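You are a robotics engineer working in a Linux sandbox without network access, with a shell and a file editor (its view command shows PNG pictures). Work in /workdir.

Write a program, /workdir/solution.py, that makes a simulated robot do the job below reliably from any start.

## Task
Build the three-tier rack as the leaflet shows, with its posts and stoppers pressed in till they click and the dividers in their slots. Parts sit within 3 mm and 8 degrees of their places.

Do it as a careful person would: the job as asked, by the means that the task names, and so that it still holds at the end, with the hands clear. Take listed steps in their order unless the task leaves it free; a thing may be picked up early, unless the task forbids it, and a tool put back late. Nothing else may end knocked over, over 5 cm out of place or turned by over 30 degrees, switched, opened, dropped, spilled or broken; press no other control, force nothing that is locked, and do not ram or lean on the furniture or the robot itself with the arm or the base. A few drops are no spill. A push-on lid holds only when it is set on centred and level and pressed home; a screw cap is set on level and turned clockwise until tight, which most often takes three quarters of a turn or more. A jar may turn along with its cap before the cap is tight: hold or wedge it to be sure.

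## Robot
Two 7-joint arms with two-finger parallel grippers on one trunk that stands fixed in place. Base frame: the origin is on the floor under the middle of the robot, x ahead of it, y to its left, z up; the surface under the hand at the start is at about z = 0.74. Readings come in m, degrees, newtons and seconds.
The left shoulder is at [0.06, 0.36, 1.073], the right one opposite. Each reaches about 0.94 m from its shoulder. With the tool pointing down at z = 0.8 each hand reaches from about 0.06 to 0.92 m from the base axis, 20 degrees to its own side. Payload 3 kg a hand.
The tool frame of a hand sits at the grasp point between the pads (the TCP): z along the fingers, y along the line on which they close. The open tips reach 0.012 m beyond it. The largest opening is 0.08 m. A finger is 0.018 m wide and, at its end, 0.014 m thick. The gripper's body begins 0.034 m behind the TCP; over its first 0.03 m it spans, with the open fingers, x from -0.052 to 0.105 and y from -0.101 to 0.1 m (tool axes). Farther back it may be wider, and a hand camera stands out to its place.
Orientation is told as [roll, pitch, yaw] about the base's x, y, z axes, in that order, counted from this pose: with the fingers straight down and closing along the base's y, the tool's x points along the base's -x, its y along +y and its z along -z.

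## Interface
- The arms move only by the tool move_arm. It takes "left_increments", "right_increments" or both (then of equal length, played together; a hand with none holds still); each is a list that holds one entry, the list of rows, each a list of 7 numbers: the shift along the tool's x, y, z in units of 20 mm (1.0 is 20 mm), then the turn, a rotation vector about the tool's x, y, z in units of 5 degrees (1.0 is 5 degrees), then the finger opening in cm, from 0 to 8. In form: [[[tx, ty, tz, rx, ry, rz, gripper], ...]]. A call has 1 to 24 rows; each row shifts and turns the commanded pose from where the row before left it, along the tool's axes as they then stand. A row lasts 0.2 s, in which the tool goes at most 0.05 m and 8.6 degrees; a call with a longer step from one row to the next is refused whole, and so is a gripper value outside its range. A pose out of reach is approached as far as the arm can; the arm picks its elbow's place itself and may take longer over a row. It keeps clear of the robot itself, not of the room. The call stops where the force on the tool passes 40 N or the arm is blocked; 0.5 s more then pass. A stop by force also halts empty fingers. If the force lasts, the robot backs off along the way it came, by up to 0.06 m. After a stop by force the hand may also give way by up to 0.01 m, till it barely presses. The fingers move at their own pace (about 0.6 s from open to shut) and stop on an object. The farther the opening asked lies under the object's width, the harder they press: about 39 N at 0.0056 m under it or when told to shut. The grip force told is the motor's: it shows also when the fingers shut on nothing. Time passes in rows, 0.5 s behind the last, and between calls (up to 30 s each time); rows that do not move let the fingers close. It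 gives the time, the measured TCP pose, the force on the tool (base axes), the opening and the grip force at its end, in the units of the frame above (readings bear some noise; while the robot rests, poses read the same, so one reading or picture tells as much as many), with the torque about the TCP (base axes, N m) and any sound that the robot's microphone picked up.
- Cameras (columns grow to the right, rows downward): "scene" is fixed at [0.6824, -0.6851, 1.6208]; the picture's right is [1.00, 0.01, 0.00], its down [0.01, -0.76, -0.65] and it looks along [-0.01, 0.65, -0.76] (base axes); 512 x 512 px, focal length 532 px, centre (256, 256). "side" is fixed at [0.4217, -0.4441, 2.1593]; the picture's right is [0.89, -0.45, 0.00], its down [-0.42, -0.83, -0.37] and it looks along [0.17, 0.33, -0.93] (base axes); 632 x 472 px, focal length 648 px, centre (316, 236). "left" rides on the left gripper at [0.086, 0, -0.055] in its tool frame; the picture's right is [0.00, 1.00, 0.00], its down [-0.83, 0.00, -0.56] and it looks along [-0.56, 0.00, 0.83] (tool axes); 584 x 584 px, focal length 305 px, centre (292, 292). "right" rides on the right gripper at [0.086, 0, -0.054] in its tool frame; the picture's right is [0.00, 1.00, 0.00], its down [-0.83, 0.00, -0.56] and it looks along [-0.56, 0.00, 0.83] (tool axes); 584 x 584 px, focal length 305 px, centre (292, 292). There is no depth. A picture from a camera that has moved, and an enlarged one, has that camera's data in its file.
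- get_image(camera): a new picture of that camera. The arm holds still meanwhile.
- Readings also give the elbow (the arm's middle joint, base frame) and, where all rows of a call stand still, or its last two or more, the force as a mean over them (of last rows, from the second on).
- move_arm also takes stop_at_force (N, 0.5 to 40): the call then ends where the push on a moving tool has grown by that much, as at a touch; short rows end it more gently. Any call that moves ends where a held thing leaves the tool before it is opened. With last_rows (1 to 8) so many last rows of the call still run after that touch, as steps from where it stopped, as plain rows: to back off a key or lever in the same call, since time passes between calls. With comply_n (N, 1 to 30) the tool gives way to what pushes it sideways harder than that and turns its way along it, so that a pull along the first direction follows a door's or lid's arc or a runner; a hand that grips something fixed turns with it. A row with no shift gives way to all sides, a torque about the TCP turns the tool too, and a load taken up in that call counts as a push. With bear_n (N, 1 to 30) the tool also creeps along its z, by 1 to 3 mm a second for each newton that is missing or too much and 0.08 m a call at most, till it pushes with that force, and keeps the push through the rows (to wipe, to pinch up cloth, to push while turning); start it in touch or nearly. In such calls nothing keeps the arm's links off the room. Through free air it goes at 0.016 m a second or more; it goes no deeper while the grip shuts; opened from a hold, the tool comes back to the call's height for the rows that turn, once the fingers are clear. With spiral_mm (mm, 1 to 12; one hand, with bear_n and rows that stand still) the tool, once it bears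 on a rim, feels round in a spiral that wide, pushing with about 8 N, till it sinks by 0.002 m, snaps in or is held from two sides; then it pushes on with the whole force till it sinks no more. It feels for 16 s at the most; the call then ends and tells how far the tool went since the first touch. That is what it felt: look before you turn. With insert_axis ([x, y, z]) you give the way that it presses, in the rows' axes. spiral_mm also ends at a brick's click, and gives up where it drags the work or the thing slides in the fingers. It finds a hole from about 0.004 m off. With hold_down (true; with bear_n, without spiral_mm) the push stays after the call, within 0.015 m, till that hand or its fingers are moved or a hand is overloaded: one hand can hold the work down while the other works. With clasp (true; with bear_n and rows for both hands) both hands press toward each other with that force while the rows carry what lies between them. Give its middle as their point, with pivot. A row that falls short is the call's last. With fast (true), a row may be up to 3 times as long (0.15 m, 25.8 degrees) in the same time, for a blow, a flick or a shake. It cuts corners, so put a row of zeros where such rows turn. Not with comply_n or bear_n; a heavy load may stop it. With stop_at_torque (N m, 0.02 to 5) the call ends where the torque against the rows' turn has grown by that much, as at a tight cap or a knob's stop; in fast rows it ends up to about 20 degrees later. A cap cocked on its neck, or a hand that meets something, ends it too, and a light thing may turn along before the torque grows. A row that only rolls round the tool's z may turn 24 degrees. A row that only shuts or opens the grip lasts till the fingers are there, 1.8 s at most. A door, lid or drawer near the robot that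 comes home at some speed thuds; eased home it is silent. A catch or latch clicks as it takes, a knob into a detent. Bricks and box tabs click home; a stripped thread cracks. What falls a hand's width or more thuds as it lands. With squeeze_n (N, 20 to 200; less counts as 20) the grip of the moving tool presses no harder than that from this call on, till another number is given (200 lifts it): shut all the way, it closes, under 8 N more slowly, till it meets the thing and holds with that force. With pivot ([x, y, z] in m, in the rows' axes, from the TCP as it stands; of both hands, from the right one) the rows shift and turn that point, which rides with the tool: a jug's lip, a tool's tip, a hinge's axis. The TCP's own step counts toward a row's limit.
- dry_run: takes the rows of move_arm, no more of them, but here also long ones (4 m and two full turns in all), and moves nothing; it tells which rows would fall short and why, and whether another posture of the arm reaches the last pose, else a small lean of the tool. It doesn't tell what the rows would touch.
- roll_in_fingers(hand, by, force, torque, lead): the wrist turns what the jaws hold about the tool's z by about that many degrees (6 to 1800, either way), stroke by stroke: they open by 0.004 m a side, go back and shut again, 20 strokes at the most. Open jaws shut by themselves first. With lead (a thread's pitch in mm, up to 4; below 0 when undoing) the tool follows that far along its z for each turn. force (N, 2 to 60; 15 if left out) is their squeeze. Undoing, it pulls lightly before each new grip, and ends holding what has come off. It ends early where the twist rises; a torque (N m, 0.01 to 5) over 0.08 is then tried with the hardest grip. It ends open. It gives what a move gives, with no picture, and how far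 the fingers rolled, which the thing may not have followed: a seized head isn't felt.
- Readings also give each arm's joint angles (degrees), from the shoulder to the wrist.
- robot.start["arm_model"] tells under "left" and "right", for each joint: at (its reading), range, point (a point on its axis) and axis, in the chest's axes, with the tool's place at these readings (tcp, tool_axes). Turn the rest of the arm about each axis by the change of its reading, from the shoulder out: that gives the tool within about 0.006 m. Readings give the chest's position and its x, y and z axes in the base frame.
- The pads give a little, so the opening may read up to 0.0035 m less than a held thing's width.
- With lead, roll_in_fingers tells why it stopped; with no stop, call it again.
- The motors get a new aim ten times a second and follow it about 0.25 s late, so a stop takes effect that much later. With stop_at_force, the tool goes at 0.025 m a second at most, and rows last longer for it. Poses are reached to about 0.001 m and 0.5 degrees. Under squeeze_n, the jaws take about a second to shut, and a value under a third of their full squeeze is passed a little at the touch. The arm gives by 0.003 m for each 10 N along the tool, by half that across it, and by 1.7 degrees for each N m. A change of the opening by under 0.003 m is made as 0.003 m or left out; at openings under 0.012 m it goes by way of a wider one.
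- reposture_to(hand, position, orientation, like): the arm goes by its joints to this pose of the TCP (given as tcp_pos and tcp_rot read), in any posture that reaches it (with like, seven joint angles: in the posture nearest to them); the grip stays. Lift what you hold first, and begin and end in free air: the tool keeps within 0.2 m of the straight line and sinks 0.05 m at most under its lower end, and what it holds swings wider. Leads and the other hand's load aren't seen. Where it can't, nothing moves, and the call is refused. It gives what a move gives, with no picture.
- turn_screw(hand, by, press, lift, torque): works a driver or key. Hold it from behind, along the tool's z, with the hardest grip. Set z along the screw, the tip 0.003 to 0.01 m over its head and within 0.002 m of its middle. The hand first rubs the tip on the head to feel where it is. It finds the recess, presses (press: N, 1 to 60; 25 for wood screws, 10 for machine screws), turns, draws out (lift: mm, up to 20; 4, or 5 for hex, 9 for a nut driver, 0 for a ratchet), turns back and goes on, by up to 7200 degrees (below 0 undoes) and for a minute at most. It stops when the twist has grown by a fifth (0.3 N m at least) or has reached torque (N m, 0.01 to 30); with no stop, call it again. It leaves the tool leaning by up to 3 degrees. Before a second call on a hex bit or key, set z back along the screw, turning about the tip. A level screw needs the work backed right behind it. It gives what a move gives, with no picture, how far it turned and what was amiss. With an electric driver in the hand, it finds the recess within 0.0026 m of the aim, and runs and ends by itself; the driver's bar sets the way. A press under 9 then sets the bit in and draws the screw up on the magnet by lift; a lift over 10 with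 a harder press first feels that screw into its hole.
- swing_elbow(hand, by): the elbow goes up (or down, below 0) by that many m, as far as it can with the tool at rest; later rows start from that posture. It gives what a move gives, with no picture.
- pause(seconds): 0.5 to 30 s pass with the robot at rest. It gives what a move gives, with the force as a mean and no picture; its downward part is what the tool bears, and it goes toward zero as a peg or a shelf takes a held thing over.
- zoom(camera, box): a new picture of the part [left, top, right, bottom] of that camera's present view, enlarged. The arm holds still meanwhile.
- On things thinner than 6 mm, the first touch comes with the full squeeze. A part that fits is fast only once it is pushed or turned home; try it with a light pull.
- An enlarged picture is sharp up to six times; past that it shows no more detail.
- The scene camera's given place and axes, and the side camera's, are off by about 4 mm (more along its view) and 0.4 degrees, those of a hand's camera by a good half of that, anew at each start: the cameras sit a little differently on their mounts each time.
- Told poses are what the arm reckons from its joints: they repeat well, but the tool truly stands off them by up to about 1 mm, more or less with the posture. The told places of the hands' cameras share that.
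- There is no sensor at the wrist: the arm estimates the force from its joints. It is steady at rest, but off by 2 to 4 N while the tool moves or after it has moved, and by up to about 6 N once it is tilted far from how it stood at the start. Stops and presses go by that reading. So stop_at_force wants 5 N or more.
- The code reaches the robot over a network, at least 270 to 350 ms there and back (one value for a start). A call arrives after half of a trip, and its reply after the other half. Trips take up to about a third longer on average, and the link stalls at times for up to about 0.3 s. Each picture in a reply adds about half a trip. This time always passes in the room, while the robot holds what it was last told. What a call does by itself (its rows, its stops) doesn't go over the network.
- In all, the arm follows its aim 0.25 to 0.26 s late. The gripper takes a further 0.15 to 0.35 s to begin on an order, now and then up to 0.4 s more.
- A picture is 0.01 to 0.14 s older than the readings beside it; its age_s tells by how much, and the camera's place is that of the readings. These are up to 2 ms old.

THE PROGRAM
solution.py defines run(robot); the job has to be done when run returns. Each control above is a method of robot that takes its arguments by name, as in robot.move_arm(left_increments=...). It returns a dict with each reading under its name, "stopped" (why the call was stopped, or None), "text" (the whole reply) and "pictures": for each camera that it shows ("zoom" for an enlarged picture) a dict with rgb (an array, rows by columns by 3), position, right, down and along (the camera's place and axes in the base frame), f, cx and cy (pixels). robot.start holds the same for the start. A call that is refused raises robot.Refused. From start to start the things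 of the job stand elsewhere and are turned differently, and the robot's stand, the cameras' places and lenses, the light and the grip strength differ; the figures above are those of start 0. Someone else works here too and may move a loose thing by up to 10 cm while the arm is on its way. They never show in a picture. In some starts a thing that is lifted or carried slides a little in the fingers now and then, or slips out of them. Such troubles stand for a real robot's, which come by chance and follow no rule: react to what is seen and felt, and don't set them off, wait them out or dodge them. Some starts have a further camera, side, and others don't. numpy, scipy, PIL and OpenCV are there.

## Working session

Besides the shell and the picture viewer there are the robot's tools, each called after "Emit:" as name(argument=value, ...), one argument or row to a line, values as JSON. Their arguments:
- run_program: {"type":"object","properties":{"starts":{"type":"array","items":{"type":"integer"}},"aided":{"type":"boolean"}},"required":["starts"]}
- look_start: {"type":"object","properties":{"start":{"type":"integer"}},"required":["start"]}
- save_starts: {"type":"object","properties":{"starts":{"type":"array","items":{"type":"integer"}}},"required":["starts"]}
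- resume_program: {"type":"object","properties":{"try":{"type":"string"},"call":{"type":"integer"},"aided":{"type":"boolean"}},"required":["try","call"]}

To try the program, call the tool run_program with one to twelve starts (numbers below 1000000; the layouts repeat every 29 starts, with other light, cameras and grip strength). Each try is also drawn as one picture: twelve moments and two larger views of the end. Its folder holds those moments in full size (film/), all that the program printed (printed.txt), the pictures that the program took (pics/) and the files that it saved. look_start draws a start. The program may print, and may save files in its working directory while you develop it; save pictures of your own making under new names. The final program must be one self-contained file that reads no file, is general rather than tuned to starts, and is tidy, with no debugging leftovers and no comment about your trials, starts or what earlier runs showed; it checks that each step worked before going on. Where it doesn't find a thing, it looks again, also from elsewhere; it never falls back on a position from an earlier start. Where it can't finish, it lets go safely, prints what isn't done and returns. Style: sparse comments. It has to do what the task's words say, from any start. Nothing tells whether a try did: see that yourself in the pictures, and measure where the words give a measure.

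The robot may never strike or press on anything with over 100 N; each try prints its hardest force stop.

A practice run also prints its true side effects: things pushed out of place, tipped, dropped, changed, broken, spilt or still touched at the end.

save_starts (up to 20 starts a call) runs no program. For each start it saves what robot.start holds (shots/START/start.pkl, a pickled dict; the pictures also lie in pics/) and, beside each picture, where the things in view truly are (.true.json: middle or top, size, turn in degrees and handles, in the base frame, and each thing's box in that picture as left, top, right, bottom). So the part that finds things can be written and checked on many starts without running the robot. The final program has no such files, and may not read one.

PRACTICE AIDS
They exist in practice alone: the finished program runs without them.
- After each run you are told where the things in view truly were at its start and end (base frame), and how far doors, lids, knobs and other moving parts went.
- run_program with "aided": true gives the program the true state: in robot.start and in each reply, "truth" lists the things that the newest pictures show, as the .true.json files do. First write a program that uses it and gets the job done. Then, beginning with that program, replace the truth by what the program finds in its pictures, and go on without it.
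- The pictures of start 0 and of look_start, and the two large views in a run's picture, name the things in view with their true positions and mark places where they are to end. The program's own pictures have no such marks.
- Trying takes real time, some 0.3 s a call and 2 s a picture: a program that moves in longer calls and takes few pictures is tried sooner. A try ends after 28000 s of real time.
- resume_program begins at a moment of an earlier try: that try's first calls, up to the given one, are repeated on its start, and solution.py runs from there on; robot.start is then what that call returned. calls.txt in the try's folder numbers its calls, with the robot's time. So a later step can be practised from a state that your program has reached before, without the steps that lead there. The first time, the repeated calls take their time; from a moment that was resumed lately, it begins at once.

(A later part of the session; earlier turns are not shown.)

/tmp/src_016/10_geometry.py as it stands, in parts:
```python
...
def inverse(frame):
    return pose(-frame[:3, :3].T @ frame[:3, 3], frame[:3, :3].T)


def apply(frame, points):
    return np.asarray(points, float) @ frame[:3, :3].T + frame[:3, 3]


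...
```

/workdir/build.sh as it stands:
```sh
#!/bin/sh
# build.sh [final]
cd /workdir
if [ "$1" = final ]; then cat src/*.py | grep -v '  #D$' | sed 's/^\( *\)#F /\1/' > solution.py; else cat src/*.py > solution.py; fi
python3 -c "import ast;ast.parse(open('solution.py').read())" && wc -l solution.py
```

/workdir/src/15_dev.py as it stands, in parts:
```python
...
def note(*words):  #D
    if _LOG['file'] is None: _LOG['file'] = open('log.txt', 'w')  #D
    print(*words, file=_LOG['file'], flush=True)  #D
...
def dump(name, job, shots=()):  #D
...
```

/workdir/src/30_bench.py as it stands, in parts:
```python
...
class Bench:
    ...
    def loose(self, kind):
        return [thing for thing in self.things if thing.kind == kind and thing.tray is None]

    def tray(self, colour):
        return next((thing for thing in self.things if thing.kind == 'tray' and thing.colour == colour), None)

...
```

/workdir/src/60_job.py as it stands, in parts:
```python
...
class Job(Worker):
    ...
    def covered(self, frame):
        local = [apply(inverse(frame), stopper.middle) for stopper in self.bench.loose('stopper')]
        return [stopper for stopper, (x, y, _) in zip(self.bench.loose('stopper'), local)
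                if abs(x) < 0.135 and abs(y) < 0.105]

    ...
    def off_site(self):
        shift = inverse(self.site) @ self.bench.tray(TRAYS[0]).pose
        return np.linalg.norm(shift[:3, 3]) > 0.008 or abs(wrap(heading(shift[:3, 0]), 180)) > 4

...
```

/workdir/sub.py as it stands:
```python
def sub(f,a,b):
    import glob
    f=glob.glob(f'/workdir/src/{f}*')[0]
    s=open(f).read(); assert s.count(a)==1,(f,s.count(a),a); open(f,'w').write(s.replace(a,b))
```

```bash
cd /workdir; grep -n '' runs/017_start75/log.txt | sed -n 1,100p | cut -c1-210 | grep -v ' elbow '
```

```text
1:resumed /workdir/runs/016_start75/job1007.pkl 1007.0
2:STEP divider teal [0.6819 0.0196 0.9631]
3:work free yellow divider 32 [(2.9, [-67.6, -18.1]), (3.1, [-70.0, 0.0]), (6.6, [-40.0, 0.0]), (8.3, [-28.3, -28.3]), (8.5, [-0.0, -20.0]), (8.5, [-34.6, -20.0]), (8.5, [-5.2, -19.3]), (8.6, [-10.0, -17.3])]
4:   drag left (0.6313 -0.1762 0.7673 -150.0 0.0 22.0) [-67.6, -18.1, 0.0]
5:      t1015 r (0.5985 -0.5209 1.1011 20.3 0.1 1.3) err [-0.8, 0.0, -0.5] [-0.2, 0.1, -0.3] F [-0.8, 0.4, -1.0] w 0.0796 q [-15, 2, -2, 112, -1, 68, -36]   
6:      t1017 r (0.5993 -0.5705 1.1094 0.0 0.1 0.0) err [-0.7, -0.5, -0.6] [0.0, 0.1, 0.0] F [-1.4, 0.6, -0.3] w 0.0796 q [-17, 4, -5, 108, 0, 68, -22]   
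7:      t1022 l (0.6287 -0.1760 1.0273 -150.2 -0.4 22.0) err [-2.6, 0.2, -1.6] [-0.2, -0.4, 0.0] F [-1.3, 2.5, 0.4] w 0.0 q [38, 47, 17, 58, -36, 75, -91]   
8:      t1024 l (0.6286 -0.1758 1.0270 -150.2 -0.3 22.0) err [-2.7, 0.4, -1.9] [-0.2, -0.3, 0.0] F [-1.6, 2.4, 0.2] w 0.0 q [38, 47, 18, 58, -36, 75, -91]   
10:      t1027 l (0.6313 -0.1761 0.7974 -150.0 0.0 22.0) err [-0.0, 0.1, 0.1] [0.0, 0.0, 0.0] F [-0.8, 1.3, -0.1] w 0.0 q [47, 62, 0, 63, -27, 53, -87]   
11:      t1028 l (0.6310 -0.1760 0.7795 -150.0 0.0 22.0) err [-0.3, 0.2, 0.2] [0.0, 0.0, 0.0] F [-1.1, 0.3, 0.1] w 0.0 q [47, 65, 0, 61, -28, 52, -86]   
12:      t1031 l (0.6313 -0.1772 0.7681 -150.0 0.0 22.0) err [-0.0, -1.0, 12.8] [0.0, 0.0, 0.0] F [-1.1, 0.5, 2.0] w 0.0 q [47, 66, 0, 60, -28, 52, -86] {'stop_at_force': 7} stopped in row 10 (left hand): the f
13:      t1035 l (0.5645 -0.1950 0.7680 -150.0 0.2 22.1) err [0.8, 0.3, 2.4] [0.0, 0.2, 0.1] F [0.7, 0.2, 4.8] w 0.0 q [52, 59, 0, 73, -30, 48, -78] {'stop_at_force': 20}  
14:      t1037 l (0.5635 -0.1949 0.8055 -150.0 0.0 22.0) err [-1.0, 0.1, -2.5] [-0.0, -0.2, -0.1] F [0.0, 0.3, -0.3] w 0.0 q [51, 55, 1, 75, -29, 50, -79]   
15:      t1043 l (0.5932 0.4290 1.0540 -27.9 -0.2 1.0) err [-0.0, 0.6, 0.4] [-0.1, -0.2, -0.2] F [-1.0, -0.4, 0.3] w 0.0 q [9, 0, -16, 121, 0, 60, -35]   
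16:      t1045 l (0.6001 0.5709 1.1100 -0.0 -0.1 -0.3) err [0.1, 0.9, 0.0] [-0.0, -0.1, -0.3] F [-1.4, 0.5, 0.1] w 0.0 q [1, 4, -23, 108, 2, 68, -23]   
18:      t1050 r (0.5428 -0.1828 0.9402 0.0 0.0 -14.8) err [-0.8, 0.4, 0.2] [0.0, 0.0, 0.2] F [-0.2, -1.3, 1.4] w 0.0796 q [2, 2, 18, 143, -15, 22, 33]   
20:      t1056 r (0.5808 -0.2091 0.9478 89.9 0.0 0.0) err [-0.3, 0.1, 0.1] [-0.1, 0.0, 0.0] F [-0.9, 1.5, -0.1] w 0.0796 q [-5, 9, 22, 128, -5, 44, -70]   
22:      t1062 r (0.5609 -0.1636 0.9398 170.0 -0.1 25.0) err [0.4, -0.2, -0.2] [0.0, -0.1, 0.0] F [-1.3, -1.4, -0.5] w 0.0796 q [16, 5, 4, 140, -44, 18, -110]   
23:   confirm yellow divider 0.90 moved [-0.6, -0.3, -0.3] lean 90 turn -17.8
24:pick yellow divider at [ 0.5804 -0.1938  0.7506] left cost 0.58 (0.5407 -0.1989 0.7606 -172.7 0.0 0.0)
25:      t1069 r (0.5933 -0.5034 1.0822 27.6 -0.1 1.2) err [-0.3, 0.4, -0.1] [-0.1, -0.1, -0.3] F [-1.1, -0.5, -0.8] w 0.0796 q [-3, 1, -12, 116, -1, 64, -42]   
26:      t1071 r (0.5996 -0.5701 1.1097 -0.1 0.1 -0.1) err [-0.4, -0.1, -0.3] [-0.1, 0.1, -0.1] F [-1.5, 0.2, -0.7] w 0.0796 q [-7, 4, -15, 108, 1, 68, -22]   
28:      t1078 l (0.5405 -0.1991 0.9568 -172.8 -0.1 0.0) err [-0.2, -0.2, 0.1] [-0.1, -0.1, -0.0] F [-0.7, 0.2, 0.6] w 0.0801 q [32, 43, 25, 75, -19, 66, -114]   
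29:      t1079 l (0.5405 -0.1986 0.9570 -172.5 0.1 0.0) err [-0.2, 0.3, 0.3] [0.2, 0.1, -0.0] F [-0.4, -0.1, -0.8] w 0.0801 q [32, 43, 25, 75, -18, 65, -114]   
31:      t1082 l (0.5409 -0.1989 0.8055 -172.5 0.2 -0.1) err [0.2, 0.0, -0.1] [0.2, 0.2, -0.1] F [-0.4, -0.4, -0.1] w 0.0801 q [46, 53, 4, 77, -4, 50, -121]   
32:   confirm yellow divider 0.88 moved [0.5, -0.4, -0.2] lean 90 turn 0.4
33:   picture v001_at_divider
34:   grip (0.5412 -0.1992 0.7604 -172.8 0.0 0.0) 0.054 cost 0.61
35:      t1085 l (0.5407 -0.1989 0.8024 -172.5 0.2 -0.1) err [-0.1, 0.0, -0.2] [0.1, 0.1, -0.1] F [-0.5, -0.1, -0.5] w 0.0539 q [46, 54, 4, 77, -4, 50, -121]   
36:      t1086 l (0.5416 -0.1991 0.8026 -172.8 0.0 0.1) err [0.4, 0.1, 0.2] [-0.0, -0.0, 0.1] F [-0.9, 0.0, 0.2] w 0.0539 q [46, 54, 4, 77, -4, 50, -121]   
37:      t1087 l (0.5409 -0.1989 0.7937 -172.9 0.0 0.2) err [-0.3, 0.3, 0.3] [-0.1, -0.0, 0.2] F [-1.5, -1.4, 1.2] w 0.0539 q [46, 54, 4, 76, -4, 49, -121]   
38:      t1090 l (0.5411 -0.1991 0.7608 -172.9 0.0 0.2) err [-0.1, 0.1, 0.4] [-0.1, -0.0, 0.2] F [-0.8, -0.6, 0.0] w 0.0539 q [48, 58, 2, 75, -3, 47, -122] {'stop_at_force': 10}  
39:      t1091 l (0.5411 -0.1990 0.7580 -172.9 0.0 0.1) err [-0.1, 0.2, 0.4] [-0.1, -0.0, 0.0] F [-0.8, -0.5, 0.1] w 0.0539 q [47, 59, 2, 75, -3, 47, -122] {'stop_at_force': 6}  
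40:      t1093 l (0.5410 -0.1990 0.7580 -172.9 0.0 0.1) err [-0.2, 0.1, 0.3] [-0.1, -0.0, 0.0] F [-1.0, -0.8, 0.2] w 0.0392 q [47, 59, 2, 75, -3, 47, -122]   
41:      t1095 l (0.5412 -0.1992 0.7876 -172.9 0.0 0.1) err [0.1, -0.1, -0.2] [-0.0, -0.0, 0.0] F [-0.7, -0.2, 0.2] w 0.0392 q [47, 55, 3, 76, -3, 49, -122]   
42:   handover 76 3.68 ('(0.5800 0.0000 1.1500 -180.0 45.0 0.0)', '(0.6202 -0.0138 1.1531 180.0 -45.0 -22.0)', [12.0, 0.0, 29.7, -176.7, -0.0, 34.3])
43:      t1101 l (0.5802 -0.0006 1.1502 -179.7 45.0 -0.4) err [0.2, -0.6, 0.2] [0.3, -0.0, -0.4] F [-0.5, 0.5, 0.0] w 0.0392 q [13, 3, 14, 112, 50, 54, -180]   
44:      t1107 r (0.6607 -0.2254 1.2235 137.5 -34.3 -1.6) err [-0.4, 0.5, 0.6] [0.3, 0.0, 0.4] F [-1.0, -1.2, -0.8] w 0.0495 q [6, -5, 2, 111, 30, 51, -144]   
45:      t1110 r (0.6802 -0.1188 1.2576 180.2 -45.1 -21.8) err [0.0, -0.1, -0.4] [0.2, -0.1, 0.2] F [-0.3, -2.1, -0.1] w 0.0495 q [3, 34, 7, 50, 44, 110, -170]   
46:      t1113 r (0.6383 -0.0468 1.1860 180.2 -45.1 -21.8) err [-0.6, -0.2, 0.1] [0.2, -0.1, 0.2] F [-0.4, -1.3, 0.1] w 0.0495 q [8, 24, 8, 77, 44, 93, -176]   
47:   pass 0.94 [0.7, 0.5, 0.8, -0.0, -0.0, -0.2]
48:   picture v002_pass
49:      t1116 r (0.6322 -0.0343 1.1736 179.4 -45.1 -22.8) err [-0.1, 0.1, 0.2] [0.0, 0.0, -0.2] F [-1.0, -1.4, -0.3] w 0.0196 q [9, 23, 9, 80, 44, 91, -176]   
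50:      t1118 r (0.6213 -0.0149 1.1539 179.4 -45.1 -22.8) err [0.3, -0.3, 0.0] [0.0, 0.0, -0.2] F [-0.5, -1.4, -0.3] w 0.0196 q [11, 22, 10, 84, 45, 87, -177] {'stop_at_force': 10}  
51:      t1119 r (0.6212 -0.0147 1.1539 179.5 -45.1 -22.7) err [0.1, 0.0, 0.0] [0.1, -0.0, 0.0] F [-0.7, -1.3, -0.2] w 0.004 q [11, 22, 10, 84, 45, 87, -177]   
52:      t1120 l (0.5802 -0.0006 1.1500 -179.7 44.9 -0.4) err [0.1, -0.4, -0.1] [0.2, -0.1, -0.3] F [-0.7, 0.3, 0.8] w 0.0561 q [13, 3, 14, 112, 50, 54, -180]   
53:      t1123 l (0.5799 0.1128 1.2635 -179.8 44.9 -0.1) err [-0.6, 0.1, 0.2] [0.0, -0.1, 0.1] F [-0.5, 0.3, 1.3] w 0.0561 q [6, -6, 6, 106, 46, 74, -178]   
54:      t1129 l (0.5954 0.4781 1.1414 -36.0 9.0 -0.2) err [-0.6, -0.4, 0.7] [0.0, 0.0, -0.2] F [-1.1, 0.2, 0.4] w 0.0561 q [-31, -6, 20, 117, -4, 62, -46]   
55:      t1131 l (0.6000 0.5699 1.1109 0.1 0.2 0.1) err [0.0, -0.1, 0.9] [0.1, 0.2, 0.1] F [-0.6, -0.6, -0.7] w 0.0561 q [-36, 4, 15, 108, -1, 68, -20]   
57:   aim (0.6817 0.0196 0.9951 6.0 -0.0 -22.1) 0.8
58:      t1138 r (0.6630 0.0093 1.0816 57.9 -13.5 0.1) err [-0.5, -0.0, -0.4] [-0.2, 0.0, 0.1] F [-1.9, 0.0, 0.7] w 0.004 q [39, 25, -6, 84, -11, 66, -20]   
59:      t1142 r (0.6822 0.0193 1.0510 6.0 0.0 -22.1) err [0.4, -0.3, -0.1] [0.0, 0.0, 0.0] F [-1.7, -0.4, 0.6] w 0.004 q [46, 24, -16, 96, -5, 41, 31]   
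61:   watch 164 cost 2.25 (0.6804 0.2173 1.1339 -90.0 0.0 -36.0)
62:      t1148 l (0.6802 0.2179 1.1337 -90.0 0.2 -36.1) err [-0.2, 0.6, -0.2] [0.0, 0.2, -0.1] F [-0.8, 1.2, -0.2] w 0.0801 q [-13, 12, 18, 99, 34, 70, -98]   
64:   inspect [('yellow divider', 198, 0.98), ('teal tray', 581, 0.95)] held [-1.7, -0.0, 3.4, 0.0, 0.0, -0.0] tier [-0.3, 0.1, 0.0, 0.0, -0.0, -0.0] drift [0.4, 0.1, 0.1, -0.0, -0.1, -0.0] [-0.5, -0.2, -0.1, -
65:   picture v003_insp_divider
66:      t1152 r (0.6790 0.0194 1.0385 6.0 0.0 -22.0) err [0.2, 0.4, -0.1] [0.1, -0.0, 0.1] F [-1.3, -1.6, 1.0] w 0.004 q [33, 24, 0, 97, -15, 40, 37]   
67:      t1157 r (0.6792 0.0188 0.9981 6.1 0.0 -22.1) err [0.4, -0.2, 5.5] [0.2, -0.0, 0.0] F [-2.0, -0.6, 1.6] w 0.004 q [33, 26, -1, 99, -16, 36, 38] {'stop_at_force': 7} stopped in row 19 (right hand): the f
68:   down to 0.5 mm, aside [0.4, -0.2]
69:      t1158 r (0.6792 0.0188 0.9982 6.0 0.0 -22.1) err [0.0, 0.0, 0.1] [-0.1, 0.0, 0.0] F [-1.9, -0.6, 1.2] w 0.02 q [33, 26, -1, 99, -16, 36, 38]   
70:      t1160 r (0.6784 0.0181 1.0429 6.0 0.0 -22.1) err [-0.8, -0.7, -0.2] [-0.1, 0.0, 0.0] F [-0.1, 0.4, 0.3] w 0.02 q [33, 23, 0, 97, -15, 41, 36]   
71:   seated yellow divider 132 0.98 [-0.6, -0.0, 0.5, -0.4, -0.1, 0.0]
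72:   picture v004_done_divider
73:STEP stopper teal [ 0.7638 -0.103   0.985 ]
74:pick white stopper at [0.5341 0.1165 0.7511] right cost 2.00 (0.5328 0.1173 0.7565 146.5 0.0 45.0)
75:      t1167 l (0.5991 0.5708 1.1094 0.0 0.1 -0.1) err [-0.9, 0.8, -0.6] [0.0, 0.1, -0.1] F [-0.4, 0.0, 1.2] w 0.0801 q [-10, 4, -12, 108, 1, 68, -22]   
76:      t1172 r (0.5448 0.1102 0.9460 135.0 0.1 26.7) err [0.2, 0.9, -0.4] [-0.2, 0.1, 0.0] F [-1.5, 1.0, 0.4] w 0.0801 q [36, 33, 18, 93, -40, 65, -63]   
77:      t1174 r (0.5328 0.1180 0.9172 146.5 -0.1 45.0) err [-0.0, 0.7, 0.2] [-0.0, -0.1, 0.0] F [-1.1, 0.2, 1.0] w 0.0801 q [44, 34, 13, 98, -60, 65, -56]   
78:      t1176 r (0.5329 0.1177 0.8012 146.5 -0.1 45.0) err [0.1, 0.4, -0.3] [-0.0, -0.1, 0.0] F [-2.1, 0.7, -0.6] w 0.0801 q [46, 47, 10, 94, -66, 60, -48]   
79:   confirm white stopper 0.87 moved [-0.2, -0.2, 0.0] lean 90 turn 0.0
80:   picture v005_at_stopper
81:   grip (0.5326 0.1171 0.7566 146.5 0.0 45.0) 0.036 cost 2.01
82:      t1179 r (0.5328 0.1177 0.7977 146.5 -0.1 45.0) err [-0.0, 0.3, -0.7] [-0.0, -0.0, 0.0] F [-1.5, 1.0, -0.2] w 0.0363 q [46, 47, 10, 94, -66, 60, -48]   
83:      t1180 r (0.5331 0.1176 0.7989 146.5 -0.1 45.0) err [0.5, 0.5, 0.3] [-0.1, -0.1, 0.0] F [-1.3, 1.5, 1.3] w 0.0363 q [46, 47, 10, 94, -66, 60, -48]   
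84:      t1181 r (0.5325 0.1167 0.7893 146.5 -0.1 45.0) err [-0.1, -0.4, -0.3] [-0.1, -0.1, 0.0] F [-1.7, 1.2, 0.4] w 0.0363 q [46, 48, 10, 94, -66, 60, -47]   
85:      t1183 r (0.5318 0.1171 0.7568 146.4 -0.0 45.0) err [-0.8, -0.0, 0.2] [-0.1, -0.0, 0.0] F [-1.6, 1.6, 0.0] w 0.0363 q [47, 52, 9, 91, -67, 58, -45] {'stop_at_force': 10}  
86:      t1184 r (0.5319 0.1170 0.7569 146.4 -0.0 45.0) err [-0.4, -0.1, 0.3] [-0.1, -0.0, 0.0] F [-1.7, 1.6, 0.0] w 0.0207 q [47, 52, 9, 91, -67, 58, -45]   
87:      t1186 r (0.5324 0.1169 0.7868 146.4 0.0 44.9) err [0.2, -0.2, 0.1] [-0.1, 0.0, -0.1] F [-3.0, 0.8, -0.7] w 0.0207 q [46, 48, 10, 93, -66, 59, -47]   
88:   aim (0.6256 -0.1228 1.0096 80.9 0.0 -44.9) 0.8
89:      t1192 r (0.6192 -0.1041 1.0461 85.7 0.0 -34.5) err [0.4, 1.2, 0.5] [0.0, -0.0, 0.2] F [-0.9, -2.1, 0.4] w 0.0207 q [-1, 8, 20, 117, 40, 48, -93]   
90:      t1194 r (0.6262 -0.1223 1.0439 80.9 0.1 -44.8) err [0.6, 0.5, 0.3] [-0.0, 0.0, 0.1] F [-2.2, -0.6, 1.3] w 0.0207 q [-5, 8, 20, 120, 56, 47, -104]   
92:   watch 209 cost 2.29 (0.4352 -0.0674 1.1339 -15.0 0.0 -36.0)
93:      t1199 l (0.4345 -0.0674 1.1338 -15.0 -0.2 -36.1) err [-0.7, -0.0, -0.1] [0.0, -0.2, -0.1] F [-0.2, 1.4, 1.5] w 0.0801 q [1, -17, 48, 132, -16, 30, 49]   
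96:   inspect [('white stopper', 83, 0.81), ('teal tray', 457, 0.81)] held [-0.5, 0.0, 0.2, 0.3, 0.1, -0.4] tier [-0.1, -0.3, -0.0, 0.0, 0.0, -0.0] drift [0.2, 0.3, 0.5, -0.1, -0.0, -0.2] [-0.6, 1.0, 0.1, 0.1, 
97:   picture v006_insp_stopper
98:      t1206 r (0.6249 -0.1234 1.0280 80.9 0.5 -45.0) err [-0.9, -0.0, -0.4] [0.1, -0.0, -0.0] F [-1.9, -1.8, 1.1] w 0.0207 q [11, 9, 4, 120, 60, 48, -107]   
99:      t1208 r (0.6262 -0.1239 1.0110 80.9 0.4 -45.0) err [0.4, -0.5, 6.6] [0.1, -0.1, -0.0] F [-0.7, 0.3, 2.3] w 0.0207 q [11, 10, 4, 121, 61, 47, -109] {'stop_at_force': 7} stopped in row 9 (right hand): th
100:   down to 1.6 mm, aside [0.4, -0.5]
```

View /workdir/runs/017_start75/film.png

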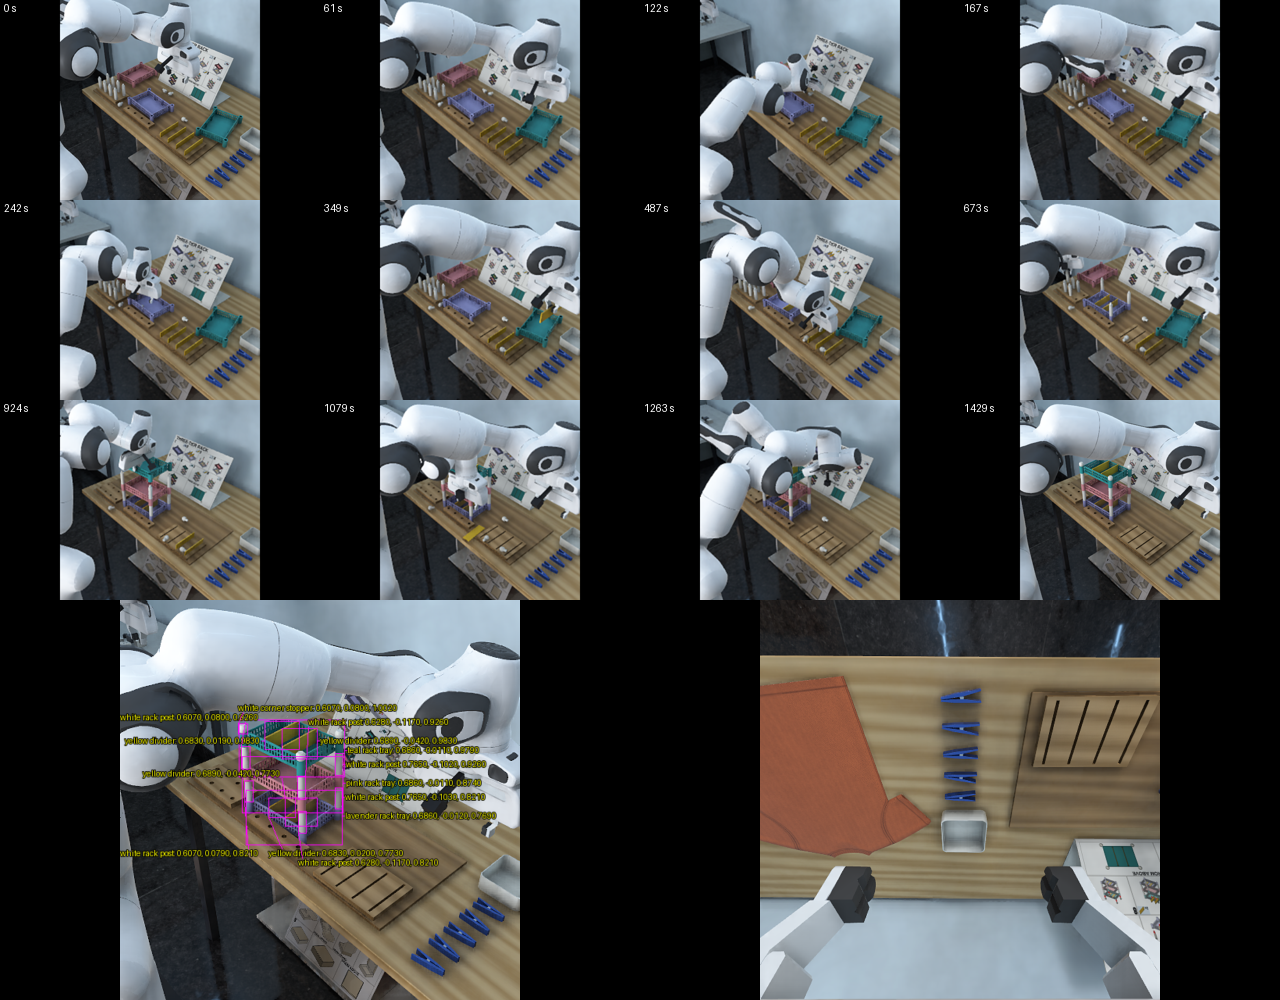

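```bash
cd /workdir; cat > /tmp/e.py <<'EOF'
from sub import sub
sub('60','''            needed = np.isinf(later) or self.off_site() and stopper in self.covered(self.site)
''','''            needed = (np.isinf(later) or self.off_site() and stopper in self.covered(self.site)
                      or any(stopper in self.covered(tray.pose, (0.09, 0.06)) for tray in self.bench.loose('tray')))
''')
sub('60','''    def covered(self, frame):
        local = [apply(inverse(frame), stopper.middle) for stopper in self.bench.loose('stopper')]
        return [stopper for stopper, (x, y, _) in zip(self.bench.loose('stopper'), local)
                if abs(x) < 0.135 and abs(y) < 0.105]
''','''    def covered(self, frame, size=(0.135, 0.105)):
        return [stopper for stopper in self.bench.loose('stopper')
                if (np.abs(apply(inverse(frame), stopper.middle)[:2]) < size).all()]
''')
sub('60','''            except Trouble as trouble:
                reason = trouble
                print(f'Trying again, as {trouble}.')
                note('TROUBLE', trouble)  #D
''','''            except (Trouble, ValueError) as trouble:
                reason = trouble
                print(f'Trying again, as {trouble}.')
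                note('TROUBLE', trouble, '' if isinstance(trouble, Trouble) else __import__('traceback').format_exc())  #D
                dump(f'trouble{self.left.time:04.0f}', self)  #D
''')
EOF
python3 /tmp/e.py
sed -i "s#^DROPS, SEED, RESUME = .*#DROPS, SEED, RESUME = {'divider': 0.3, 'post': 0.15, 'stopper': 0.2, 'tray': 0.2, 'most': 4}, 0, ''  \#D#" src/15_dev.py; tail -1 src/15_dev.py; ./build.sh; df -h /workdir | tail -1; du -sh runs
```

```text
DROPS, SEED, RESUME = {'divider': 0.3, 'post': 0.15, 'stopper': 0.2, 'tray': 0.2, 'most': 4}, 0, ''  #D
2160 solution.py
/dev/vda        252G  4.4G   77G   6% /
2.8G	runs
```

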